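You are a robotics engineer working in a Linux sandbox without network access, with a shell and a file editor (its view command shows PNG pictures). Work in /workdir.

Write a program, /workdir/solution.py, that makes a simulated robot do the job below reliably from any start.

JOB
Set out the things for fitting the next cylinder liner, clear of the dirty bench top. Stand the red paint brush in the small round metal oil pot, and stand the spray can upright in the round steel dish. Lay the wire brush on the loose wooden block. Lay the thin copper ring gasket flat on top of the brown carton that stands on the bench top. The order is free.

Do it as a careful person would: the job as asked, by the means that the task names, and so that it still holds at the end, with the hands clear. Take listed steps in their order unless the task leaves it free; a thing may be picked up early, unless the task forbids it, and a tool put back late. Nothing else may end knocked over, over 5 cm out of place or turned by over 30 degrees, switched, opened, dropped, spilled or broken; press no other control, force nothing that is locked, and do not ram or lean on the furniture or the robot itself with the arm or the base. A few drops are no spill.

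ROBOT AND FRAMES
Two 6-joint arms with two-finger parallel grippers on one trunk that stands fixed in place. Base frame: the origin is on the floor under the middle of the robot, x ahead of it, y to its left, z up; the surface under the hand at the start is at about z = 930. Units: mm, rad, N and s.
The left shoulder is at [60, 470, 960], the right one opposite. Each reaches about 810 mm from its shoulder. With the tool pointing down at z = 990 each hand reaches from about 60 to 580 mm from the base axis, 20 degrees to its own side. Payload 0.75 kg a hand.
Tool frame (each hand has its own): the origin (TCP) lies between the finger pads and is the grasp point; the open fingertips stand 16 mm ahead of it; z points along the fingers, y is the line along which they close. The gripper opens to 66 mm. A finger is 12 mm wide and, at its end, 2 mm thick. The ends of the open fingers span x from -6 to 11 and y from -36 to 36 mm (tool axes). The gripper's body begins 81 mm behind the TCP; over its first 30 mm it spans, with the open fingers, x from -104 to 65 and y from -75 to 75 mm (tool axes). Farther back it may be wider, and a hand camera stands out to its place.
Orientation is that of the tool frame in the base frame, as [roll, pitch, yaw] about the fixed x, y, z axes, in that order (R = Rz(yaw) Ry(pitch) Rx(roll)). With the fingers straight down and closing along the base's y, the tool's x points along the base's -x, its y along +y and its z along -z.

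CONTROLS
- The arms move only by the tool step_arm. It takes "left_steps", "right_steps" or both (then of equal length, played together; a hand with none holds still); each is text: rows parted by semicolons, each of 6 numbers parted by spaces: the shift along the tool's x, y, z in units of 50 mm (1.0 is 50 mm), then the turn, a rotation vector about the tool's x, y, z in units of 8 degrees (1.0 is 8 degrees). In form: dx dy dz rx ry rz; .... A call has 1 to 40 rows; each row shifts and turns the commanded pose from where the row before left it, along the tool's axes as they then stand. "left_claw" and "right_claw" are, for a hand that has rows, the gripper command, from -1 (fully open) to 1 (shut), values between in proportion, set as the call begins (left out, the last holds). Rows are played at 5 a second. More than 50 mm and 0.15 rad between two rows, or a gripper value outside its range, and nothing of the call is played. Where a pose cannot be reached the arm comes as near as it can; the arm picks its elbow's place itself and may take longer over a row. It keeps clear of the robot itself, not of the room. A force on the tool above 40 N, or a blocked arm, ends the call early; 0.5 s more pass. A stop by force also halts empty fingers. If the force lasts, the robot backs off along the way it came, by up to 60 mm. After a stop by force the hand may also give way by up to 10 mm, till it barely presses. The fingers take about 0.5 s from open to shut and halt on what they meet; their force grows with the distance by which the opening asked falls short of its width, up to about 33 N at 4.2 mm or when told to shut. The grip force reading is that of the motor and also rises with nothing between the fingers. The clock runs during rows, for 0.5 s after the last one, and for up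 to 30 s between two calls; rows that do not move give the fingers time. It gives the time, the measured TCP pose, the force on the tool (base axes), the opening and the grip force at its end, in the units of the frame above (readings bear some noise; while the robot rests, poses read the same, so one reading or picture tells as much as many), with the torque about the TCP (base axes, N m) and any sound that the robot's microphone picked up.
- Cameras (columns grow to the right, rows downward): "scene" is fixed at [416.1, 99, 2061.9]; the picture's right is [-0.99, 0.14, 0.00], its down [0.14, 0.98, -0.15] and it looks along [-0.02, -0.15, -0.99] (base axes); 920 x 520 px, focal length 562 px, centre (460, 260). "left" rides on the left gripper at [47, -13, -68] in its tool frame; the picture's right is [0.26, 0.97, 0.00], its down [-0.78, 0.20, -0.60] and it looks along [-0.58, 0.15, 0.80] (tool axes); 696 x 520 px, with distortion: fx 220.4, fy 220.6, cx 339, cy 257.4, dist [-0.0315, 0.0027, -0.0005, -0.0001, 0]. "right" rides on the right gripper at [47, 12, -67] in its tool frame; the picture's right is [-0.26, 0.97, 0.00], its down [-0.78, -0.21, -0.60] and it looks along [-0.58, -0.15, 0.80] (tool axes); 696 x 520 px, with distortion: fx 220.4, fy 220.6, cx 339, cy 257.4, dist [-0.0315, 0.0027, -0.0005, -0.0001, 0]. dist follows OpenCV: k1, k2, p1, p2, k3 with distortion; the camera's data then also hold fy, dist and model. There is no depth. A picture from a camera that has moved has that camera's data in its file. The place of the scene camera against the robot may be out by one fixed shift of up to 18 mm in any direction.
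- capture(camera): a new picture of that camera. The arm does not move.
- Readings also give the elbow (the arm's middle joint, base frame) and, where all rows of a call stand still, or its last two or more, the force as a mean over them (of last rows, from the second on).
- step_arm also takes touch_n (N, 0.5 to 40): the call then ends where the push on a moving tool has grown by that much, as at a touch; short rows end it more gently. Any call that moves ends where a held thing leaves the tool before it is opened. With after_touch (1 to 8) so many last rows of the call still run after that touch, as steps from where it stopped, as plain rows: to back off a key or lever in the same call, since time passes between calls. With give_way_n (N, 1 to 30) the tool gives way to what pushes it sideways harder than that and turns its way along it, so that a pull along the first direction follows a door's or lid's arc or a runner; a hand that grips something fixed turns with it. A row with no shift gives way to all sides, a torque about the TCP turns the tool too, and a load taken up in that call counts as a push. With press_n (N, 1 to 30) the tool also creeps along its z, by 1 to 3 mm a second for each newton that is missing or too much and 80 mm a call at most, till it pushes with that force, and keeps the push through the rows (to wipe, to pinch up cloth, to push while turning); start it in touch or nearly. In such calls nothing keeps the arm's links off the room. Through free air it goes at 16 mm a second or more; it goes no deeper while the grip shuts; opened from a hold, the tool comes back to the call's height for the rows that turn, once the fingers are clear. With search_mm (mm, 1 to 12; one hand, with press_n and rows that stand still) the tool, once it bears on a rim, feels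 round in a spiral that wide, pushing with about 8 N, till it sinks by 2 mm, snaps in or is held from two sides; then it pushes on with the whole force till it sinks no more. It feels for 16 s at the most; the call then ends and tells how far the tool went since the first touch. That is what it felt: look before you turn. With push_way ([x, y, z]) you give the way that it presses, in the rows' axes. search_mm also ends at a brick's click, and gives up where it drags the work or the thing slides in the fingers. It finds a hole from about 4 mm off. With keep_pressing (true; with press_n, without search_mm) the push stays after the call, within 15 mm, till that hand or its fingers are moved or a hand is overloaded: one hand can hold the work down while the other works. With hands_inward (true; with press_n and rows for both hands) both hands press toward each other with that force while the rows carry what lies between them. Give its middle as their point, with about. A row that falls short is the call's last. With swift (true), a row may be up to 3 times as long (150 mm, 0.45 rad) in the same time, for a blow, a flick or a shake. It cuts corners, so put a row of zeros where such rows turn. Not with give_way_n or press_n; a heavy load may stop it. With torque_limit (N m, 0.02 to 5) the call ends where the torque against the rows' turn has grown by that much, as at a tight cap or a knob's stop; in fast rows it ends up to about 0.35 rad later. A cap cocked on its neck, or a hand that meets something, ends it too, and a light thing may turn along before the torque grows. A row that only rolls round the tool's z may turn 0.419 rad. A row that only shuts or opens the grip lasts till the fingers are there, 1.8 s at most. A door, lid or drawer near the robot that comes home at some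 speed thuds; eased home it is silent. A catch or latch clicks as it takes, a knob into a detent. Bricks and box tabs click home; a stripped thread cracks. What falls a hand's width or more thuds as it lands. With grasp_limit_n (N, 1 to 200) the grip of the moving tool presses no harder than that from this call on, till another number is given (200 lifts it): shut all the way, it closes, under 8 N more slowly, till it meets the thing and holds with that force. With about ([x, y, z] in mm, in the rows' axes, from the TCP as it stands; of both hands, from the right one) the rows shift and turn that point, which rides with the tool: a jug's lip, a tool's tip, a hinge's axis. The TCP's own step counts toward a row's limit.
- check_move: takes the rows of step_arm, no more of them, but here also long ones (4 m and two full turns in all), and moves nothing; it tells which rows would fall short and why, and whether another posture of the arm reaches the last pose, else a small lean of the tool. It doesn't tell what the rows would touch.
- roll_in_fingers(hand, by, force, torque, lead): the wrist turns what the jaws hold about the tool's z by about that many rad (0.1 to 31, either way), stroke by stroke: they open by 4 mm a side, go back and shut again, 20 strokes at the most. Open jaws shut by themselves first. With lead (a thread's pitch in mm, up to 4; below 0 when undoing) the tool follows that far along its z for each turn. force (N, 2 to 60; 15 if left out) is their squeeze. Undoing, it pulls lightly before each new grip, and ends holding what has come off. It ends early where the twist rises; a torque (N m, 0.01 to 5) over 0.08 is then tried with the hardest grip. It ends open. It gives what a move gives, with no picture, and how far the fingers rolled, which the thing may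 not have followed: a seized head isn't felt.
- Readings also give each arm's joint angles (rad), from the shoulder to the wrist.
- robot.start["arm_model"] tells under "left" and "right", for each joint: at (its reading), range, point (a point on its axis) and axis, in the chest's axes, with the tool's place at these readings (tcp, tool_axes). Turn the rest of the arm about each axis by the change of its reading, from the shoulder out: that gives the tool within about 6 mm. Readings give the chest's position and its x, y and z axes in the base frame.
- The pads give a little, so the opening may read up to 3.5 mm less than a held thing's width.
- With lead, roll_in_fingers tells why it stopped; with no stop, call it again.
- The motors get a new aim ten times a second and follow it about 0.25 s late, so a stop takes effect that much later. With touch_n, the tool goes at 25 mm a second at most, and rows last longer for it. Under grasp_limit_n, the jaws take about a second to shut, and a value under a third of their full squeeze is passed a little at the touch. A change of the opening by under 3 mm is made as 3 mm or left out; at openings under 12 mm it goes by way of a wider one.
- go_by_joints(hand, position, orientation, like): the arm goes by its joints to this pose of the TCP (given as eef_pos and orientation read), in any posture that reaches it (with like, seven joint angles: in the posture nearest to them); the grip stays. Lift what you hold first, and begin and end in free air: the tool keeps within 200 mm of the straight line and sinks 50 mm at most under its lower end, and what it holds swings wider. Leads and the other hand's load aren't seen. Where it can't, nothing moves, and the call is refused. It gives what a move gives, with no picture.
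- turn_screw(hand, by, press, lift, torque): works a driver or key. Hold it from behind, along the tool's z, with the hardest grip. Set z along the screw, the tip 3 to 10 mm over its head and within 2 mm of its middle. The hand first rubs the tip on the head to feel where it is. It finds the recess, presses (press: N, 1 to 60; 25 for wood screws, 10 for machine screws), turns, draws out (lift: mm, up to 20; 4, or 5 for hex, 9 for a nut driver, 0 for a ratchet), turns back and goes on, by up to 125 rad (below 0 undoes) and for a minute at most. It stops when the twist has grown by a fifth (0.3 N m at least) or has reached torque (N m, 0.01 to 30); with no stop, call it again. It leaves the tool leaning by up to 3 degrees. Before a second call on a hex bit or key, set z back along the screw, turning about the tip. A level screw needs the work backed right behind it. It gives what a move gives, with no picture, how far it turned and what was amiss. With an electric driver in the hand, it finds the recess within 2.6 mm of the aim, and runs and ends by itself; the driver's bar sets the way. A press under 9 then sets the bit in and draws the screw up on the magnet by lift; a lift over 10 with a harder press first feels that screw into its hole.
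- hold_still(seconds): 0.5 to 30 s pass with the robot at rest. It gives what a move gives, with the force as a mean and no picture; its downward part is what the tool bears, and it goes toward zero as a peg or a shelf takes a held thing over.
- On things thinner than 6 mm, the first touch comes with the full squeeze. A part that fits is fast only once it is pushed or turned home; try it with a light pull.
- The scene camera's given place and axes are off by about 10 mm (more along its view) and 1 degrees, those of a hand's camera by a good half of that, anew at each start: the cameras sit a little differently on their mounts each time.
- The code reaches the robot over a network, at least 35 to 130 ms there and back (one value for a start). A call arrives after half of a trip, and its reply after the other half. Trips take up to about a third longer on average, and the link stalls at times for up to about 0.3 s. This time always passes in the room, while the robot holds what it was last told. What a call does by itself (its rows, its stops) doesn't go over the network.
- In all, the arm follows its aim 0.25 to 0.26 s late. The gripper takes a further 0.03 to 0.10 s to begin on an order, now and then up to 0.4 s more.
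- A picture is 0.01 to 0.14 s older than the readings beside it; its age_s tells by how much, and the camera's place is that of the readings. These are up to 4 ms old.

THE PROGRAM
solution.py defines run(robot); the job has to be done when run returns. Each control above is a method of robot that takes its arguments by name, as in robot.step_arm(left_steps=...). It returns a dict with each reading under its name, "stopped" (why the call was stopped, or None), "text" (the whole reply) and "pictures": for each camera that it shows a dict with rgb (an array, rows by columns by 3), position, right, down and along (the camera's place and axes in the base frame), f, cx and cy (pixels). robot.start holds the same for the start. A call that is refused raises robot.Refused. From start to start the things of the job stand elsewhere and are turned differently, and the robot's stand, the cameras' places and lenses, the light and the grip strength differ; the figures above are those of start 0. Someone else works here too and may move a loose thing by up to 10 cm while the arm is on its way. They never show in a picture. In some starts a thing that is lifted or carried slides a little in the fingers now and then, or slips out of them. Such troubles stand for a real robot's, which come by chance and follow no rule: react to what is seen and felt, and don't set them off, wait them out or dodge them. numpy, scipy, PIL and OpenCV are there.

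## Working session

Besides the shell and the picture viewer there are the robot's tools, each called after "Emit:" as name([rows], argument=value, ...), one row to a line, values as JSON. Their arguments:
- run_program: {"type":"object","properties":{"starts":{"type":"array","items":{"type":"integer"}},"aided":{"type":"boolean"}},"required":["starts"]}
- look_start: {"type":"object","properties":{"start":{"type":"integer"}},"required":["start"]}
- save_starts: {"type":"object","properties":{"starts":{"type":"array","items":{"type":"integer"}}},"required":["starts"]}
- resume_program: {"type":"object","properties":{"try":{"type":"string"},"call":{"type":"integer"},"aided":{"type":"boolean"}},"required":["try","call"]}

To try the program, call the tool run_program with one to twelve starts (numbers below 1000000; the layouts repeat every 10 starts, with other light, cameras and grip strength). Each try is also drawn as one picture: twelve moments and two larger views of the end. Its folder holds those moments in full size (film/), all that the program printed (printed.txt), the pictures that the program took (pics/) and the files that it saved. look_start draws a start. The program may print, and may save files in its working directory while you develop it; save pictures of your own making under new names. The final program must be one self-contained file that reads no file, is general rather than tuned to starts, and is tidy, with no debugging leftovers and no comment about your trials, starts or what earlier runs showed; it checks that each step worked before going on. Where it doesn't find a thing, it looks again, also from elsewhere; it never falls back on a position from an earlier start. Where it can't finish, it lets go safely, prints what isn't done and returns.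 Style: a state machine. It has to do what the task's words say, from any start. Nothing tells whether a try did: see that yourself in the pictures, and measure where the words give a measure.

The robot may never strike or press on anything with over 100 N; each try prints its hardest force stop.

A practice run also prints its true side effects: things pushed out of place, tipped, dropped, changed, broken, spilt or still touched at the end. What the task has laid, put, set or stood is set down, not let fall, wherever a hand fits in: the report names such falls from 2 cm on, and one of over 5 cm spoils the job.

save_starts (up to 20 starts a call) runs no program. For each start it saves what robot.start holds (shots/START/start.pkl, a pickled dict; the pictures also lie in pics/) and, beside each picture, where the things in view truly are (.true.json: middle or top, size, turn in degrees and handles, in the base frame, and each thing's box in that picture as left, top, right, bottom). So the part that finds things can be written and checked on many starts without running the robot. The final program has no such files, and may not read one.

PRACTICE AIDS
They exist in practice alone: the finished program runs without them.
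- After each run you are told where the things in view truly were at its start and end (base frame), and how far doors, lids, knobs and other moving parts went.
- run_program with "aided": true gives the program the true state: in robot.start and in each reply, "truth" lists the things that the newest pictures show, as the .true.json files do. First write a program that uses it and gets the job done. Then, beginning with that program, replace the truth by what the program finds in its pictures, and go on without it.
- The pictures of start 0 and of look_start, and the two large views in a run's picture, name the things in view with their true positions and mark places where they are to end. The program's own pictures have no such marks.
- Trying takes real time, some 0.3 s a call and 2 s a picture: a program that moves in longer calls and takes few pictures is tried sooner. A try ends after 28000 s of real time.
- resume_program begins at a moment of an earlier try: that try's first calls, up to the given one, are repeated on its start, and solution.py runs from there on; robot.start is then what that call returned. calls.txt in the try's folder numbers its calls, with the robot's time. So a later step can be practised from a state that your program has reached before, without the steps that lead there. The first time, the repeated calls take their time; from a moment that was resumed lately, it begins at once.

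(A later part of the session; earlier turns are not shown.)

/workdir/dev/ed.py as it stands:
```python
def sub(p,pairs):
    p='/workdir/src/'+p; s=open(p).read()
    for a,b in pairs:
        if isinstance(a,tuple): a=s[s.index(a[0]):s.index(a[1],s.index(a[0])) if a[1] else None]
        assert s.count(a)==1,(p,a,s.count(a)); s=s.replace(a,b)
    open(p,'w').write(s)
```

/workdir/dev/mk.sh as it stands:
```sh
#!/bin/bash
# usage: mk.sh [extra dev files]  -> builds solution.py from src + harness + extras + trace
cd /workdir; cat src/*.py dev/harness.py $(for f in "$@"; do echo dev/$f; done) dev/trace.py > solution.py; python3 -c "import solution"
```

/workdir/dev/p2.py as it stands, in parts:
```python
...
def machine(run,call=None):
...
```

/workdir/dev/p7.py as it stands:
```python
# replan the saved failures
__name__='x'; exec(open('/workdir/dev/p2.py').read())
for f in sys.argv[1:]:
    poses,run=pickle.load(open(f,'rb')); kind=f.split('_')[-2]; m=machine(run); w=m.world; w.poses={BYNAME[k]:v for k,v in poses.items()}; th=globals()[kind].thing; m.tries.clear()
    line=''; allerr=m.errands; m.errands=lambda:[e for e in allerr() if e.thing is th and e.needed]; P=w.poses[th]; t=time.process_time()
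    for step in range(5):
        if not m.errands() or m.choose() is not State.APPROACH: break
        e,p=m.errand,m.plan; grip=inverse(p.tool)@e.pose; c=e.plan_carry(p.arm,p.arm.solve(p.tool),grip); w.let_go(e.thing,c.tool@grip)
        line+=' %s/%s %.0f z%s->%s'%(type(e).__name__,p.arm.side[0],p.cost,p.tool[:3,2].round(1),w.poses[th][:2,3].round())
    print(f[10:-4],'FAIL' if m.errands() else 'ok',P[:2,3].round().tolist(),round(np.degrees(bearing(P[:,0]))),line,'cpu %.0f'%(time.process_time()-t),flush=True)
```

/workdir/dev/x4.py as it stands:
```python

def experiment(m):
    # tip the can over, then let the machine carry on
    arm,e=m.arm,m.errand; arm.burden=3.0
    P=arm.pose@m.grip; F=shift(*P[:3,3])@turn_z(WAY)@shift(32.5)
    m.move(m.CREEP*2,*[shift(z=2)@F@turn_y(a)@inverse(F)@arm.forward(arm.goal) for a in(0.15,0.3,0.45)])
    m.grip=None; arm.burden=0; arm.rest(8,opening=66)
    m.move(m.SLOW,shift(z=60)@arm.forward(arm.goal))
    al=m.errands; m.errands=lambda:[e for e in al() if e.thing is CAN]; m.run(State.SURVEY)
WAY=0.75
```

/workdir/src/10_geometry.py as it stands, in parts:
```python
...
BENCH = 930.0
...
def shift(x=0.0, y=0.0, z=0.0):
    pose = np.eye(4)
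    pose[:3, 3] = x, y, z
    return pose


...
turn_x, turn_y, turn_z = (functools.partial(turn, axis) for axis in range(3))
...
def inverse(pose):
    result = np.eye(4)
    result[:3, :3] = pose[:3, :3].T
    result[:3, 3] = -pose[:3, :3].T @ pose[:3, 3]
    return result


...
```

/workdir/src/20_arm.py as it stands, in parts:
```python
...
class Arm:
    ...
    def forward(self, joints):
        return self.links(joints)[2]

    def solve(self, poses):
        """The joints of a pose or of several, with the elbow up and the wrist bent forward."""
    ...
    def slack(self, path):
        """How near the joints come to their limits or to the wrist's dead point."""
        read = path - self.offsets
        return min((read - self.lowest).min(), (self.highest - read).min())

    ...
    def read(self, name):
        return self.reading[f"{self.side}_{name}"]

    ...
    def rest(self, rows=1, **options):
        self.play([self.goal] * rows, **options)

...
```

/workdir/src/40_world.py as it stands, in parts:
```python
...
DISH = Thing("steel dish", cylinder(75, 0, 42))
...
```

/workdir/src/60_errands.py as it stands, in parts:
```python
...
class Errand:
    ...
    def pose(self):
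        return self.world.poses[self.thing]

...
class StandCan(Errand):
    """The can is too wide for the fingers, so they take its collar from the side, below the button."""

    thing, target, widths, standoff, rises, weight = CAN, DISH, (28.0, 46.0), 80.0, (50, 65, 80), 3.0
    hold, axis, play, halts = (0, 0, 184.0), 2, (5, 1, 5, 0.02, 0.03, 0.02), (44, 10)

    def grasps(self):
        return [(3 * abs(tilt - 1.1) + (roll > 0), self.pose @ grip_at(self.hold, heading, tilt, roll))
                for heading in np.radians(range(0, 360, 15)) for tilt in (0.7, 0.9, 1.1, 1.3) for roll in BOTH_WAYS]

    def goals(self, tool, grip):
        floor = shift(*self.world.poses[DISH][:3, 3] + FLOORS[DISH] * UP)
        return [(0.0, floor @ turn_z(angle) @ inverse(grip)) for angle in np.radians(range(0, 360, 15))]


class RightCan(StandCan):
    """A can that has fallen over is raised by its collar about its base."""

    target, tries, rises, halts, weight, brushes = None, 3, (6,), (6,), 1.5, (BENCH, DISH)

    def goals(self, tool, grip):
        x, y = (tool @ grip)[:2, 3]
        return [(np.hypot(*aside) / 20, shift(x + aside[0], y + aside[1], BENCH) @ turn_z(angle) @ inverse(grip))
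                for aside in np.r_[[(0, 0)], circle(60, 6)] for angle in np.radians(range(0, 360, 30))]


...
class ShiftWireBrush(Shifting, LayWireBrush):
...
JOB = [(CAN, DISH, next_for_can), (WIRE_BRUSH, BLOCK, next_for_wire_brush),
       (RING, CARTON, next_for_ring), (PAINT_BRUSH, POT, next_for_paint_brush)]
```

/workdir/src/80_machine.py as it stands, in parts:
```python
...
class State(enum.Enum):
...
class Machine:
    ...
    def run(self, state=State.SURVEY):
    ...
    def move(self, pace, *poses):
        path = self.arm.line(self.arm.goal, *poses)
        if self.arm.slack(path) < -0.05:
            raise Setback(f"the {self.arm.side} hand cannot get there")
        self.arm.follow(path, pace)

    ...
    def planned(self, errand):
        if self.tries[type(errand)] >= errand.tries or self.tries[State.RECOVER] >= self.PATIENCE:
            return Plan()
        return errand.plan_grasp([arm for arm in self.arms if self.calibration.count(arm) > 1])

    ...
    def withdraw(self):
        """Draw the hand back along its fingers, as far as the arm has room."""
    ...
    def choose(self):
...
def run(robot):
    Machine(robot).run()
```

Emit:
resume_program(try="018_start44", call=59, aided=true)

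```text
start 44: the program ran to its end; ended at 139 s after 3 calls; force stops 0; side effects: spray tipped; picture: runs/021_start44/film.png
truly, at the start (base frame, mm): paint brush middle [340.0, -78.0, 937.0], turned -112.0 degrees; oil pot middle [536.0, -24.0, 960.0], turned -42.0 degrees; spray can middle [353.0, -342.0, 1029.0], turned -146.0 degrees; steel parts dish middle [501.0, -193.0, 951.0], turned -95.0 degrees; wire brush middle [488.0, 468.0, 950.0], turned -119.0 degrees; wooden block middle [500.0, 270.0, 950.0], turned 0.0 degrees; copper gasket middle [330.0, 150.0, 931.0], turned -90.0 degrees; liner seals box middle [540.0, 150.0, 965.0], turned -90.0 degrees; spray button middle [352.0, -342.0, 1138.0], slid to -0.0 (shut 0.0, open 4.0); head nut middle [506.0, -464.0, 940.0], turned -39.0 degrees; head nut middle [500.0, -416.0, 940.0], turned -56.0 degrees; rubber mallet middle [300.0, -600.0, 959.0], turned -90.0 degrees; head nut middle [506.0, -368.0, 940.0], turned -73.0 degrees; exhaust valve middle [575.0, -420.0, 1024.0], turned -90.0 degrees; head nut middle [500.0, -320.0, 940.0], turned -90.0 degrees; inlet valve middle [575.0, -330.0, 1024.0], turned -90.0 degrees
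truly, at the end (base frame, mm): paint brush middle [315.0, -65.0, 937.0], turned -141.0 degrees; oil pot middle [536.0, -24.0, 960.0], turned -42.0 degrees; spray can middle [311.0, -224.0, 963.0], turned 171.0 degrees; steel parts dish middle [501.0, -193.0, 951.0], turned -95.0 degrees; wire brush middle [488.0, 468.0, 950.0], turned -119.0 degrees; wooden block middle [500.0, 270.0, 950.0], turned 0.0 degrees; copper gasket middle [330.0, 150.0, 931.0], turned -90.0 degrees; liner seals box middle [540.0, 150.0, 965.0], turned -90.0 degrees; head nut middle [500.0, -320.0, 940.0], turned -90.0 degrees; inlet valve middle [575.0, -330.0, 1024.0], turned -90.0 degrees; head nut middle [506.0, -368.0, 940.0], turned -73.0 degrees; head nut middle [500.0, -416.0, 940.0], turned -56.0 degrees; spray button middle [329.0, -117.0, 962.0], slid to -0.0 (shut 0.0, open 4.0); exhaust valve middle [575.0, -420.0, 1024.0], turned -90.0 degrees; head nut middle [506.0, -464.0, 940.0], turned -39.0 degrees; timber batten middle [685.0, -375.0, 967.0], turned -90.0 degrees
truly, parts that move: spray button slides from 0 (shut) to 4 (open) mm: -0 at the start, -0 to -0 on the way, -0 at the end; vice jaw slides from 0 (shut) to 80 (open) mm: 0 at the start, 0 to 0 on the way, 0 at the end; spanner drawer slides from 0 (shut) to 340 (open) mm: 0 at the start, 0 to 0 on the way, 0 at the end
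Traceback (most recent call last):
  File "solution.py", line 1810, in run
    try: main(rec)
         ~~~~^^^^^
  File "solution.py", line 1908, in main
    try: go()
         ~~^^
  File "solution.py", line 1905, in <lambda>
    go=(lambda: experiment(m)) if 'experiment' in globals() else (lambda: m.run(State[name.upper()]))
                ~~~~~~~~~~^^^
  File "solution.py", line 1825, in experiment
    al=m.errands; m.errands=lambda:[e for e in al() if e.thing is CAN]; m.run(State.SURVEY)
                                                                        ~~~~~^^^^^^^^^^^^^^
  File "solution.py", line 1558, in run
    state = getattr(self, state.name.lower())()
  File "solution.py", line 1859, in g
    self.robot.mark=(name,type(self.errand).__name__); _snap(self,name); t=_time.process_time()
                                                       ~~~~~^^^^^^^^^^^
  File "solution.py", line 1848, in _snap
    b=_io.BytesIO(); _P(b).dump(m); _SNAPS[len(m.robot.log)-1+m.robot.base]=(name,b.getvalue(),dict(m.robot.known))
                     ~~~~~~~~~~^^^
AttributeError: Can't get local object 'experiment.<locals>.<lambda>'
```

```bash
cd /workdir && sed -i 's/    al=m.errands; m.errands=.*/    JOB[:]=JOB[:1]; m.run(State.SURVEY)/' dev/x4.py; dev/mk.sh x4.py
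```

```text
(no output)
```

Emit:
resume_program(try="018_start44", call=59, aided=true)

```text
start 44: the program ran to its end; ended at 148 s after 6 calls; force stops 0; side effects: spray tipped; picture: runs/022_start44/film.png
truly, at the start (base frame, mm): paint brush middle [340.0, -78.0, 937.0], turned -112.0 degrees; oil pot middle [536.0, -24.0, 960.0], turned -42.0 degrees; spray can middle [353.0, -342.0, 1029.0], turned -146.0 degrees; steel parts dish middle [501.0, -193.0, 951.0], turned -95.0 degrees; wire brush middle [488.0, 468.0, 950.0], turned -119.0 degrees; wooden block middle [500.0, 270.0, 950.0], turned 0.0 degrees; copper gasket middle [330.0, 150.0, 931.0], turned -90.0 degrees; liner seals box middle [540.0, 150.0, 965.0], turned -90.0 degrees; spray button middle [352.0, -342.0, 1138.0], slid to -0.0 (shut 0.0, open 4.0); head nut middle [506.0, -464.0, 940.0], turned -39.0 degrees; head nut middle [500.0, -416.0, 940.0], turned -56.0 degrees; rubber mallet middle [300.0, -600.0, 959.0], turned -90.0 degrees; head nut middle [506.0, -368.0, 940.0], turned -73.0 degrees; exhaust valve middle [575.0, -420.0, 1024.0], turned -90.0 degrees; head nut middle [500.0, -320.0, 940.0], turned -90.0 degrees; inlet valve middle [575.0, -330.0, 1024.0], turned -90.0 degrees
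truly, at the end (base frame, mm): paint brush middle [340.0, -78.0, 937.0], turned -112.0 degrees; oil pot middle [536.0, -24.0, 960.0], turned -42.0 degrees; spray can middle [460.0, -366.0, 976.0], turned -48.0 degrees; steel parts dish middle [502.0, -193.0, 951.0], turned -96.0 degrees; wire brush middle [488.0, 468.0, 950.0], turned -119.0 degrees; wooden block middle [500.0, 270.0, 950.0], turned 0.0 degrees; copper gasket middle [330.0, 150.0, 931.0], turned -90.0 degrees; liner seals box middle [540.0, 150.0, 965.0], turned -90.0 degrees; vice jaw middle [205.0, -840.0, 1000.0], slid to 0.0 (shut 0.0, open 80.0); vice screw bar middle [130.0, -840.0, 976.0], turned to 0.0 degrees (shut 0.0, open 200.0); rubber mallet middle [300.0, -600.0, 959.0], turned -90.0 degrees
truly, parts that move: spray button slides from 0 (shut) to 4 (open) mm: -0 at the start, -0 to -0 on the way, -0 at the end; vice jaw slides from 0 (shut) to 80 (open) mm: 0 at the start, 0 to 0 on the way, 0 at the end; vice screw bar turns from 0 (shut) to 200 (open) degrees: 0 at the start, 0 to 0 on the way, 0 at the end
Not done: the spray can is not in its place at the steel dish.
```

```bash
cd /workdir && cut -c1-170 runs/022_start44/notes.txt | head -90
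```

```text
   60 r 23 t 134.1 [ 412.2 -281.8 1117.2] err [-0.  -0.3  1.9] [ 0.7 -0.7  0. ] F [-8.6, -12.3, -10.5] w 36.4 33.7  
   61 r 8 t 136.3 [ 412.4 -281.  1117.2] err [0.2 0.5 1.9] [ 0.2 -0.  -0.1] F [-4.8, -7.6, -2.8] w 65.9 0.1  
   62 r 10 t 138.9 [ 411.7 -281.7 1175.3] err [-0.5 -0.2 -0.1] [0.2 0.3 0.2] F [-9.0, -13.6, -9.3] w 65.9 0.1  
== survey 62 StandCan right
   64 r 29 t 148.4 [ 158.1 -689.5 1235. ] err [ 0.1 -0.4  0. ] [-0.1  0.1  0.1] F [1.4, -1.8, 2.5] w 65.9 0.0  
    find m 0.23 moved 182 spray can [452, -373, 964] yaw -171 tilt 91  ERR [-8, -7, -12] true yaw -48.0 tilt 82 z [916.0, 1035.0]
== choose 65 NoneType right
    plan cost inf cpu 0.0
== finish 65 RightCan right
cpu 3.974754533
```

View /workdir/runs/022_start44/film.png

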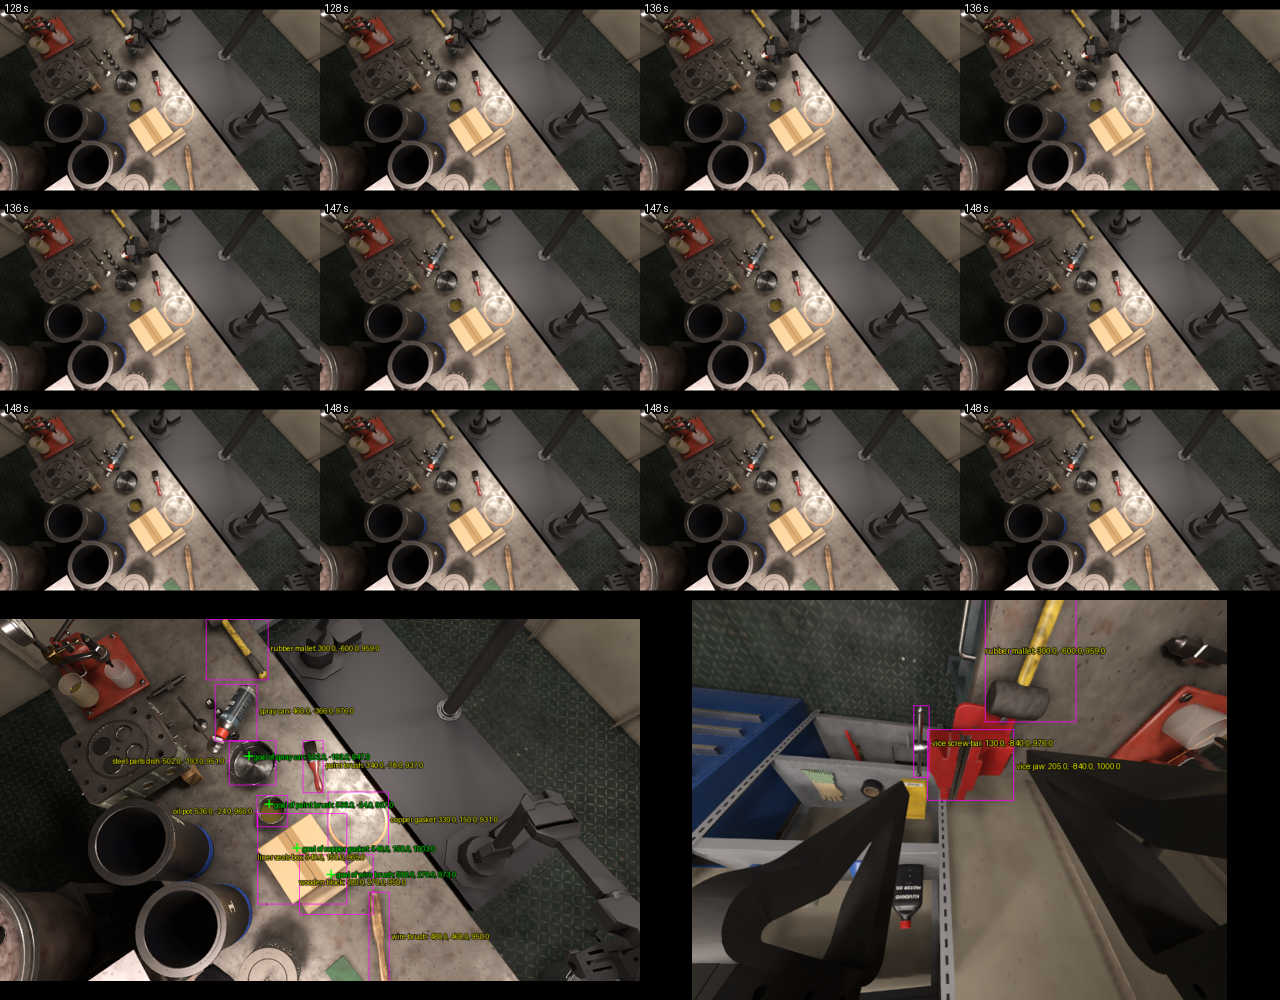

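```bash
cd /workdir && cat > /tmp/e.py <<'EOF'
exec(open('/workdir/dev/ed.py').read())
sub('60_errands.py',[
('''0.02, 0.03, 0.02), (44, 10)

''','''0.02, 0.03, 0.02), (44, 10)
    tilts = (0.7, 0.9, 1.1, 1.3)

'''),
('for tilt in (0.7, 0.9, 1.1, 1.3) for','for tilt in self.tilts for'),
('''1.5, (BENCH, DISH)
''','''1.5, (BENCH, DISH)
    tilts = (1.1, 1.3, 1.55, 1.8, 2.0)
'''),
])
EOF
python3 /tmp/e.py; python3 dev/p7.py /tmp/none 2>/dev/null; cat > /tmp/t.py <<'EOF'
__name__='x'; exec(open('/workdir/dev/p2.py').read())
m=machine('022_start44',65); JOB[:]=JOB[:1]; t=time.time(); print(m.choose(),m.plan.cost,m.plan.tool,m.plan.outcome,time.time()-t)
EOF
python3 /tmp/t.py; dev/mk.sh x4.py
```

```text
State.APPROACH 88.08483562664017 [[  -0.82   -0.4     0.4   528.63]
 [  -0.54    0.77   -0.33 -332.16]
 [  -0.18   -0.49   -0.85  964.09]
 [   0.      0.      0.      1.  ]] [[   1.     -0.     -0.    332.96]
 [  -0.      1.      0.   -365.8 ]
 [  -0.      0.      1.    930.  ]
 [   0.      0.      0.      1.  ]] 3.3670217990875244
```

Emit:
resume_program(try="018_start44", call=59, aided=true)

```text
start 44: the program ran to its end; ended at 270 s after 60 calls; force stops 0; side effects: none; picture: runs/023_start44/film.png
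truly, at the start (base frame, mm): paint brush middle [340.0, -78.0, 937.0], turned -112.0 degrees; oil pot middle [536.0, -24.0, 960.0], turned -42.0 degrees; spray can middle [353.0, -342.0, 1029.0], turned -146.0 degrees; steel parts dish middle [501.0, -193.0, 951.0], turned -95.0 degrees; wire brush middle [488.0, 468.0, 950.0], turned -119.0 degrees; wooden block middle [500.0, 270.0, 950.0], turned 0.0 degrees; copper gasket middle [330.0, 150.0, 931.0], turned -90.0 degrees; liner seals box middle [540.0, 150.0, 965.0], turned -90.0 degrees; spray button middle [352.0, -342.0, 1138.0], slid to -0.0 (shut 0.0, open 4.0); head nut middle [506.0, -464.0, 940.0], turned -39.0 degrees; head nut middle [500.0, -416.0, 940.0], turned -56.0 degrees; rubber mallet middle [300.0, -600.0, 959.0], turned -90.0 degrees; head nut middle [506.0, -368.0, 940.0], turned -73.0 degrees; exhaust valve middle [575.0, -420.0, 1024.0], turned -90.0 degrees; head nut middle [500.0, -320.0, 940.0], turned -90.0 degrees; inlet valve middle [575.0, -330.0, 1024.0], turned -90.0 degrees
truly, at the end (base frame, mm): paint brush middle [340.0, -78.0, 937.0], turned -112.0 degrees; oil pot middle [536.0, -24.0, 960.0], turned -42.0 degrees; spray can middle [498.0, -190.0, 1043.0], turned -130.0 degrees; steel parts dish middle [498.0, -194.0, 951.0], turned -90.0 degrees; wire brush middle [488.0, 468.0, 950.0], turned -119.0 degrees; wooden block middle [500.0, 270.0, 950.0], turned 0.0 degrees; copper gasket middle [330.0, 150.0, 931.0], turned -90.0 degrees; liner seals box middle [540.0, 150.0, 965.0], turned -90.0 degrees; vice jaw middle [205.0, -840.0, 1000.0], slid to 0.0 (shut 0.0, open 80.0); vice screw bar middle [130.0, -840.0, 976.0], turned to 0.0 degrees (shut 0.0, open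 200.0); rubber mallet middle [300.0, -600.0, 959.0], turned -90.0 degrees
truly, parts that move: spray button slides from 0 (shut) to 4 (open) mm: -0 at the start, -0 to -0 on the way, -0 at the end; vice jaw slides from 0 (shut) to 80 (open) mm: 0 at the start, 0 to 0 on the way, 0 at the end; pump lever turns from 0 (shut) to 28 (open) degrees: -0 at the start, -0 to -0 on the way, -0 at the end; vice screw bar turns from 0 (shut) to 200 (open) degrees: 0 at the start, 0 to 0 on the way, 0 at the end
```

```bash
cd /workdir && cut -c1-170 runs/023_start44/notes.txt | head -70
```

```text
   60 r 23 t 134.1 [ 412.3 -281.8 1117.6] err [ 0.1 -0.3  2.3] [ 0.4 -0.7 -0.4] F [-8.8, -11.8, -10.2] w 35.3 30.4  
   61 r 8 t 136.3 [ 412.8 -281.4 1117.6] err [0.6 0.1 2.3] [ 0.  -0.1 -0.1] F [-3.9, -6.7, -1.8] w 65.9 0.1  
   62 r 10 t 138.8 [ 412.4 -281.7 1174.9] err [ 0.2 -0.2 -0.5] [-0.   0.2 -0.2] F [-8.5, -14.1, -9.3] w 65.9 0.1  
== survey 62 StandCan right
   64 r 29 t 149.6 [ 159.  -690.7 1235. ] err [ 1.  -1.6 -0. ] [-0.3  0.1 -0. ] F [4.2, -7.0, 7.9] w 65.9 0.0  
    find m 0.28 moved 197 spray can [460, -315, 989] yaw 10 tilt 73  ERR [1, 10, 11] true yaw -124.0 tilt 80 z [924.0, 1031.0]
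== choose 65 NoneType right
    plan cost 15.6 cpu 1.3
== approach 65 RightCan right
   66 r 38 t 163.3 [ 489.4 -249.1 1057.6] err [ 1.6 -1.4 -1.4] [-0.  -0.  -0.2] F [-3.1, -2.7, 2.9] w 65.9 0.0  
    find m 0.50 moved 27 spray can [455, -323, 979] yaw 38 tilt 80  ERR [-4, 2, 1] true yaw -124.0 tilt 80 z [924.0, 1031.0]
   69 r 4 t 165.9 [ 489.5 -249.  1057.1] err [ 1.7 -1.3 -1.9] [-0.2  0.  -0.2] F [-4.3, -4.3, 1.4] w 65.9 0.0  
    find m 0.52 moved 0 spray can [455, -323, 978] yaw 53 tilt 80  ERR [-4, 2, 0] true yaw -124.0 tilt 80 z [924.0, 1031.0]
== survey 71 RightCan right
   72 r 38 t 175.3 [ 159.1 -688.7 1235.2] err [1.1 0.3 0.2] [-0.  -0.1 -0.1] F [4.2, -6.2, 11.0] w 65.9 0.1  
== choose 73 NoneType right
    plan cost 25.5 cpu 1.6
== approach 73 RightCan right
   74 r 27 t 186.4 [ 504.1 -246.8 1038.4] err [ 3.5  0.2 -1. ] [-0.4 -0.1 -0.3] F [-14.2, -15.3, -4.2] w 65.9 0.0  
    find m 0.34 moved 3 spray can [456, -321, 979] yaw 64 tilt 79  ERR [-3, 4, 1] true yaw -124.0 tilt 80 z [924.0, 1031.0]
== grasp 76 RightCan right
   77 r 10 t 189.6 [ 528.7 -286.1 1010.3] err [1.  0.2 0.4] [-0.1 -0.1 -0.5] F [14.6, 14.2, 0.4] w 65.9 0.0  
    find m 0.14 moved 3 spray can [459, -320, 980] yaw 63 tilt 79  ERR [0, 5, 2] true yaw -124.0 tilt 80 z [924.0, 1031.0]
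   80 r 7 t 192.3 [ 541.7 -299.3  997.9] err [ 0.4 -0.1 -0.4] [-0.5  0.2  0.2] F [-3.1, 0.7, 6.1] w 65.9 0.1  
   81 r 3 t 193.4 [ 542.7 -299.9  996.1] err [ 1.4 -0.8 -2.2] [-0.5  0.3  0.3] F [4.6, 6.0, 7.3] w 35.6 32.8  
== carry 81 RightCan right
   83 r 43 t 203.3 [ 392.7 -290.8 1121.3] err [ 0.5 -1.6 -1.9] [-0.4  0.3 -0.3] F [3.0, 1.1, 4.4] w 35.6 32.8  
    in_hand expected spray can [392, -291, 1034] yaw 29 tilt 0  ERR [-5, 4, 2] true yaw -154.0 tilt 4 z [929.0, 1134.0]
    in_hand seen     spray can [394, -293, 1035] yaw 29 tilt 1  ERR [-3, 2, 3] true yaw -154.0 tilt 4 z [929.0, 1134.0]
    plan cost 14.2 cpu 0.8
== set_down 85 RightCan right
   86 r 5 t 205.7 [ 392.1 -291.  1121.5] err [ 0.3  0.9 -1.7] [-0.3 -0.   0.3] F [6.3, 12.4, -7.0] w 35.6 33.4  
    in_hand expected spray can [392, -292, 1034] yaw 30 tilt 0  ERR [-4, 3, 3] true yaw -153.0 tilt 4 z [929.0, 1134.0]
    in_hand seen     spray can [395, -294, 1036] yaw 29 tilt 1  ERR [-1, 1, 5] true yaw -153.0 tilt 4 z [929.0, 1134.0]
   89 r 6 t 208.4 [ 390.7 -292.5 1120.7] err [-1.4 -0.5  5.5] [-0.1 -0.8  0. ] F [-0.1, 3.1, 9.3] w 35.6 33.0  
== release 89 RightCan right
   90 r 3 t 209.7 [ 391.7 -292.9 1114.3] err [-0.4 -0.9 -0.9] [-0.3 -0.2 -0.4] F [0.0, 2.6, 4.3] w 65.9 0.0  
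   91 r 12 t 212.7 [ 325.2 -251.9 1097.5] err [0.3 0.7 0.6] [ 0.3 -0.4  0.1] F [-0.9, -9.4, 2.5] w 65.9 0.1  
== survey 91 RightCan right
   93 r 41 t 222.5 [ 156.9 -689.1 1236.2] err [-1.2 -0.   1.2] [-0.3 -0.   0.2] F [3.2, -3.2, 2.6] w 65.9 0.1  
    find m 0.15 moved 4 steel dish [495, -190, 951] yaw 0 tilt 0  ERR [-3, 4, 0] true yaw -90.0 tilt 0 z [930.0, 972.0]
    find m 0.13 moved 6 spray can [388, -288, 1030] yaw 11 tilt 0  ERR [-2, 5, 0] true yaw -154.0 tilt 0 z [930.0, 1129.0]
== choose 94 NoneType right
    plan cost 1.9 cpu 0.8
== approach 94 StandCan right
   95 r 36 t 234.4 [ 340.6 -234.2 1153.6] err [ 0.4 -0.1 -0.2] [-0.1 -0.1  0.1] F [1.1, 1.4, 6.1] w 65.9 0.2  
    find m 0.41 moved 3 spray can [386, -291, 1030] yaw -10 tilt 0  ERR [-4, 2, 0] true yaw -154.0 tilt 0 z [930.0, 1129.0]
== grasp 97 StandCan right
   98 r 10 t 238.1 [ 374.8 -274.7 1126.8] err [-0.3 -0.5 -0.8] [-0.   0.1 -0.3] F [0.3, 3.3, 5.6] w 65.9 0.0  
    find m 0.31 moved 0 spray can [386, -291, 1030] yaw -10 tilt 0  ERR [-4, 2, 0] true yaw -154.0 tilt 0 z [930.0, 1129.0]
   101 r 7 t 241.1 [ 387.4 -290.5 1117.4] err [ 1.2 -0.2 -0.2] [-0.2  0.1 -0.3] F [8.9, 15.0, 2.8] w 65.9 0.1  
   102 r 3 t 242.3 [ 387.4 -291.3 1117.2] err [ 1.2 -1.  -0.4] [ 0.1 -0.1  0.1] F [6.0, 8.9, 0.4] w 36.4 33.3  
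== carry 102 StandCan right
    find m 0.12 moved 0 steel dish [495, -190, 951] yaw 0 tilt 0  ERR [-3, 4, 0] true yaw -90.0 tilt 0 z [930.0, 972.0]
   105 r 27 t 249.1 [ 495.9 -189.  1182.4] err [0.5 1.2 1.3] [-0.2 -0.3  0.2] F [-14.5, -17.3, -13.8] w 36.0 32.1  
    in_hand expected spray can [495, -189, 1095] yaw 15 tilt 0  ERR [-4, 1, 4] true yaw -130.0 tilt 0 z [992.0, 1191.0]
    in_hand seen     spray can [496, -189, 1096] yaw 15 tilt 0  ERR [-3, 1, 5] true yaw -130.0 tilt 0 z [992.0, 1191.0]
    find m 0.06 moved 0 steel dish [495, -190, 951] yaw 0 tilt 0  ERR [-3, 4, 0] true yaw -90.0 tilt 0 z [930.0, 972.0]
    plan cost 1.8 cpu 2.2
== set_down 109 StandCan right
   110 r 5 t 252.3 [ 496.7 -188.9 1175.2] err [1.3 1.3 0.1] [-0.  -0.4  0.4] F [16.2, 23.1, 6.6] w 36.0 32.2  
   111 r 7 t 254.3 [ 495.2 -191.5 1142.9] err [-0.2 -1.3  1.7] [-0.3 -0.2 -0. ] F [14.0, 21.4, 3.4] w 36.0 32.6  
   112 r 5 t 255.9 [ 495.3 -191.  1141.3] err [-0.1 -0.8  0.1] [ 0.1 -0.2  0. ] F [-13.4, -15.9, -10.6] w 36.0 32.0  
    in_hand expected spray can [495, -190, 1054] yaw 15 tilt 0  ERR [-4, 1, 4] true yaw -130.0 tilt 0 z [951.0, 1150.0]
    in_hand seen     spray can [498, -193, 1056] yaw 15 tilt 2  ERR [-1, -2, 6] true yaw -130.0 tilt 0 z [951.0, 1150.0]
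   115 r 8 t 258.9 [ 496.3 -189.6 1134.5] err [0.9 0.6 5.4] [-0.6 -0.7 -0.1] F [3.7, 8.7, 10.7] w 36.0 32.1  
== release 115 StandCan right
   116 r 3 t 260.0 [ 495.1 -190.  1126.9] err [-0.3  0.2 -2.3] [-0.7  0.1 -0.2] F [1.1, 4.1, 6.0] w 65.9 0.1  
   117 r 12 t 263.0 [ 435.  -154.3 1162.3] err [ 1.4  0.4 -3.2] [-0.1 -0.1  0.4] F [-4.2, -11.2, -5.2] w 65.9 0.1  
== survey 117 StandCan right
```

```bash
cd /workdir && cat > dev/x5.py <<'EOF'

def until(m,state,stop):
    while state is not stop: state=getattr(m,state.name.lower())()
def experiment(m):
    JOB[:]=JOB[1:2]
    for lean in (0.3,-0.3):
        ShiftWireBrush.leans=(lean,)
        m.errand=ShiftWireBrush(m.world); m.plan=m.planned(m.errand); m.arm=m.plan.arm
        until(m,State.APPROACH,State.CHOOSE)
    m.choose(); until(m,State.APPROACH,State.CARRY); arm=m.arm
    P=arm.pose@m.grip; best=max((1,-1),key=lambda s:arm.slack(arm.solve(P@shift(y=-12*s)@turn_x(0.8*s)@shift(y=12*s)@inverse(m.grip))))
    F=P@shift(y=-12*best)
    m.move(m.SLOW,*[shift(z=6)@F@turn_x(a*best)@inverse(F)@arm.forward(arm.goal) for a in(0.2,0.4,0.6,0.8)])
    m.grip=None; arm.rest(5,opening=66); m.withdraw()
    m.run(State.SURVEY)
EOF
echo '{"run":"018_start44","call":77}' > dev/resume.json; dev/mk.sh x5.py
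```

```text
(no output)
```

Emit:
resume_program(try="018_start44", call=77, aided=true)

```text
start 44: the program ran to its end; ended at 422 s after 119 calls; force stops 0; side effects: none; picture: runs/024_start44/film.png
truly, at the start (base frame, mm): paint brush middle [340.0, -78.0, 937.0], turned -112.0 degrees; oil pot middle [536.0, -24.0, 960.0], turned -42.0 degrees; spray can middle [353.0, -342.0, 1029.0], turned -146.0 degrees; steel parts dish middle [501.0, -193.0, 951.0], turned -95.0 degrees; wire brush middle [488.0, 468.0, 950.0], turned -119.0 degrees; wooden block middle [500.0, 270.0, 950.0], turned 0.0 degrees; copper gasket middle [330.0, 150.0, 931.0], turned -90.0 degrees; liner seals box middle [540.0, 150.0, 965.0], turned -90.0 degrees; spray button middle [352.0, -342.0, 1138.0], slid to -0.0 (shut 0.0, open 4.0); head nut middle [506.0, -464.0, 940.0], turned -39.0 degrees; head nut middle [500.0, -416.0, 940.0], turned -56.0 degrees; rubber mallet middle [300.0, -600.0, 959.0], turned -90.0 degrees; head nut middle [506.0, -368.0, 940.0], turned -73.0 degrees; exhaust valve middle [575.0, -420.0, 1024.0], turned -90.0 degrees; head nut middle [500.0, -320.0, 940.0], turned -90.0 degrees; inlet valve middle [575.0, -330.0, 1024.0], turned -90.0 degrees
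truly, at the end (base frame, mm): paint brush middle [340.0, -78.0, 937.0], turned -112.0 degrees; oil pot middle [536.0, -24.0, 960.0], turned -42.0 degrees; spray can middle [499.0, -190.0, 1043.0], turned -128.0 degrees; steel parts dish middle [501.0, -193.0, 951.0], turned -95.0 degrees; wire brush middle [408.0, 584.0, 944.0], turned -120.0 degrees; wooden block middle [500.0, 270.0, 950.0], turned 0.0 degrees; copper gasket middle [330.0, 150.0, 931.0], turned -90.0 degrees; liner seals box middle [540.0, 150.0, 965.0], turned -90.0 degrees; vice jaw middle [205.0, -840.0, 1000.0], slid to 0.0 (shut 0.0, open 80.0); vice screw bar middle [130.0, -840.0, 976.0], turned to 0.0 degrees (shut 0.0, open 200.0); rubber mallet middle [300.0, -600.0, 959.0], turned -90.0 degrees
truly, parts that move: spray button slides from 0 (shut) to 4 (open) mm: -0 at the start, -0 to -0 on the way, -0 at the end; vice jaw slides from 0 (shut) to 80 (open) mm: 0 at the start, 0 to 0 on the way, 0 at the end; reel drum turns from 0 (shut) to 360 (open) degrees: -0 at the start, -0 to -0 on the way, -0 at the end; vice screw bar turns from 0 (shut) to 200 (open) degrees: 0 at the start, 0 to 0 on the way, 0 at the end
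Setback in CARRY: the wire brush has slipped out
Setback in CARRY: the wire brush has slipped out
Not done: the wire brush is not in its place at the wooden block.
```

```bash
cd /workdir && grep -v -E '^ +[0-9]+ [lr] ' runs/024_start44/notes.txt | cut -c1-150 | grep -v "wooden block" | head -90
```

```text
== approach 77 ShiftWireBrush left
    find m 0.43 moved 1 wire brush [482, 471, 950] yaw -119 tilt 0  ERR [-6, 3, 0] true yaw -119.0 tilt 0 z [930.0, 970.0]
== grasp 80 ShiftWireBrush left
    find m 0.34 moved 1 wire brush [482, 472, 950] yaw -119 tilt 0  ERR [-6, 4, 0] true yaw -119.0 tilt 0 z [930.0, 970.0]
== carry 86 ShiftWireBrush left
    in_hand expected wire brush [431, 521, 993] yaw -118 tilt 0  ERR [-4, 3, 0] true yaw -119.0 tilt 6 z [971.0, 1014.0]
    in_hand seen     wire brush [428, 523, 994] yaw -118 tilt 1  ERR [-7, 5, 1] true yaw -119.0 tilt 6 z [971.0, 1014.0]
    plan cost 5.1 cpu 3.7
== set_down 93 ShiftWireBrush left
    in_hand expected wire brush [433, 521, 957] yaw -118 tilt 0  ERR [-7, 4, 0] true yaw -119.0 tilt 7 z [932.0, 981.0]
    in_hand seen     wire brush [433, 521, 957] yaw -118 tilt 0  ERR [-7, 4, 0] true yaw -119.0 tilt 7 z [932.0, 981.0]
== release 98 ShiftWireBrush left
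== survey 100 ShiftWireBrush left
    find m 0.28 moved 6 wire brush [434, 521, 950] yaw -116 tilt 0  ERR [-6, 5, 0] true yaw -117.0 tilt 0 z [930.0, 970.0]
== approach 102 ShiftWireBrush left
    find m 0.26 moved 2 wire brush [435, 522, 950] yaw -116 tilt 0  ERR [-5, 6, 0] true yaw -117.0 tilt 0 z [930.0, 970.0]
== grasp 105 ShiftWireBrush left
    find m 0.20 moved 2 wire brush [435, 520, 950] yaw -116 tilt 0  ERR [-5, 4, 0] true yaw -117.0 tilt 0 z [930.0, 970.0]
== carry 110 ShiftWireBrush left
    in_hand expected wire brush [436, 590, 996] yaw -116 tilt 0  ERR [-8, 4, 0] true yaw -117.0 tilt 5 z [974.0, 1019.0]
    in_hand seen     wire brush [437, 590, 993] yaw -117 tilt 2  ERR [-7, 4, -3] true yaw -117.0 tilt 5 z [974.0, 1019.0]
    plan cost 4.0 cpu 3.6
== set_down 117 ShiftWireBrush left
    in_hand expected wire brush [435, 590, 959] yaw -117 tilt 0  ERR [-7, 4, -2] true yaw -117.0 tilt 4 z [937.0, 985.0]
    in_hand seen     wire brush [435, 590, 959] yaw -117 tilt 0  ERR [-7, 4, -2] true yaw -117.0 tilt 4 z [937.0, 985.0]
== release 121 ShiftWireBrush left
== survey 123 ShiftWireBrush left
== choose 125 NoneType left
    plan cost 15.3 cpu 3.0
== approach 125 LayWireBrush left
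    find m 0.26 moved 7 wire brush [432, 585, 950] yaw -117 tilt 0  ERR [-8, -2, 0] true yaw -117.0 tilt 0 z [930.0, 970.0]
    find m 0.24 moved 0 wire brush [432, 585, 950] yaw -117 tilt 0  ERR [-8, -2, 0] true yaw -117.0 tilt 0 z [930.0, 970.0]
== grasp 131 LayWireBrush left
    find m 0.17 moved 1 wire brush [432, 584, 950] yaw -117 tilt 0  ERR [-8, -3, 0] true yaw -117.0 tilt 0 z [930.0, 970.0]
== survey 139 LayWireBrush left
    find m 0.07 moved 31 wire brush [460, 570, 950] yaw -117 tilt 0  ERR [-2, -4, 6] true yaw -118.0 tilt 83 z [927.0, 962.0]
== choose 141 NoneType left
    plan cost 15.3 cpu 2.4
== approach 141 LayWireBrush left
    find m -0.02 moved 0 wire brush [460, 570, 950] yaw -117 tilt 0  ERR [-2, -4, 6] true yaw -118.0 tilt 83 z [927.0, 962.0]
== grasp 144 LayWireBrush left
    find m -0.11 moved 0 wire brush [460, 570, 950] yaw -117 tilt 0  ERR [-2, -4, 6] true yaw -118.0 tilt 83 z [927.0, 962.0]
== carry 151 LayWireBrush left
!! SETBACK carry the wire brush has slipped out
== recover 155 LayWireBrush left
== survey 157 LayWireBrush left
    find m 0.10 moved 4 wire brush [458, 569, 950] yaw -118 tilt 0  ERR [-3, -6, 6] true yaw -117.0 tilt 83 z [927.0, 962.0]
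== choose 159 NoneType left
    plan cost 15.3 cpu 2.7
== approach 159 LayWireBrush left
    find m 0.03 moved 63 wire brush [420, 613, 950] yaw -115 tilt 0  ERR [15, 31, 6] true yaw -116.0 tilt 83 z [927.0, 962.0]
    find m 0.03 moved 0 wire brush [420, 613, 950] yaw -115 tilt 0  ERR [15, 31, 6] true yaw -116.0 tilt 83 z [927.0, 962.0]
== survey 165 LayWireBrush left
    find m 0.06 moved 8 wire brush [419, 607, 950] yaw -118 tilt 0  ERR [14, 25, 6] true yaw -116.0 tilt 83 z [927.0, 962.0]
== choose 167 NoneType left
    plan cost 15.3 cpu 2.6
== approach 167 LayWireBrush left
    find m 0.05 moved 10 wire brush [411, 600, 950] yaw -116 tilt 0  ERR [6, 18, 6] true yaw -116.0 tilt 83 z [927.0, 962.0]
    find m 0.10 moved 9 wire brush [407, 592, 950] yaw -116 tilt 0  ERR [2, 10, 6] true yaw -116.0 tilt 83 z [927.0, 962.0]
    find m 0.10 moved 0 wire brush [407, 592, 950] yaw -116 tilt 0  ERR [2, 10, 6] true yaw -116.0 tilt 83 z [927.0, 962.0]
== survey 176 LayWireBrush left
    find m 0.09 moved 14 wire brush [404, 578, 950] yaw -117 tilt 0  ERR [-1, -4, 6] true yaw -116.0 tilt 83 z [927.0, 962.0]
== choose 178 NoneType left
    plan cost 15.2 cpu 2.7
== approach 178 LayWireBrush left
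    find m -0.05 moved 0 wire brush [404, 578, 950] yaw -117 tilt 0  ERR [-1, -4, 6] true yaw -116.0 tilt 83 z [927.0, 962.0]
== grasp 181 LayWireBrush left
    find m -0.02 moved 0 wire brush [404, 578, 950] yaw -117 tilt 0  ERR [-1, -4, 6] true yaw -116.0 tilt 83 z [927.0, 962.0]
== carry 188 LayWireBrush left
!! SETBACK carry the wire brush has slipped out
== recover 192 LayWireBrush left
== survey 194 LayWireBrush left
    find m 0.08 moved 8 wire brush [405, 577, 950] yaw -120 tilt 0  ERR [-3, -7, 6] true yaw -120.0 tilt 83 z [927.0, 962.0]
== choose 196 NoneType left
    plan cost inf cpu 0.0
== finish 196 LayWireBrush left
cpu 74.767758755
```

```bash
cd /workdir && ls src dev && wc -l src/*.py && cat dev/mk.sh
```

```text
dev:
SNAP
an1.py
an2.py
b1.py
b2.py
b3.py
b4.py
b5.py
b6.py
b7.py
b8.py
c1.py
c2.py
cal18.pkl
cal28.pkl
cal8.pkl
cam0.py
d1.py
e1.py
e2.py
e3.py
e4.py
ed.py
explib.py
f1.py
fr.py
fr2.py
fr3.py
fr4.py
h.png
h1.png
harness.py
ih1.py
ih2.py
ih3.py
jl.py
k1.py
k2.py
kin0.py
lay.py
list.py
m0.png
m1.png
m2.png
mk.sh
mont.py
off.py
p1.py
p2.py
p3.py
p4.py
p5.py
p6.py
p7.py
pics.py
plan0.py
r1.py
r2.py
reg0.py
reg1.py
resume.json
rows_010_start1.pkl
rows_010_start2.pkl
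rows_010_start5.pkl
rows_010_start7.pkl
s1.py
s2.py
s3.py
s4.py
s5.py
s6.py
s7.py
shape.py
sm.sh
trace.py
true_010_start1.pkl
true_010_start2.pkl
true_010_start5.pkl
true_010_start7.pkl
truthsight.py
v1.py
v2.py
v3.py
x1.py
x2.py
x3.py
x4.py
x5.py
xcommon.py
z.png

src:
10_geometry.py
20_arm.py
30_calibration.py
40_world.py
45_looks.py
50_sight.py
60_errands.py
80_machine.py
  192 src/10_geometry.py
  215 src/20_arm.py
  157 src/30_calibration.py
  176 src/40_world.py
  209 src/45_looks.py
  219 src/50_sight.py
  357 src/60_errands.py
  258 src/80_machine.py
 1783 total
#!/bin/bash
# usage: mk.sh [extra dev files]  -> builds solution.py from src + harness + extras + trace
cd /workdir; cat src/*.py dev/harness.py $(for f in "$@"; do echo dev/$f; done) dev/trace.py > solution.py; python3 -c "import solution"
```

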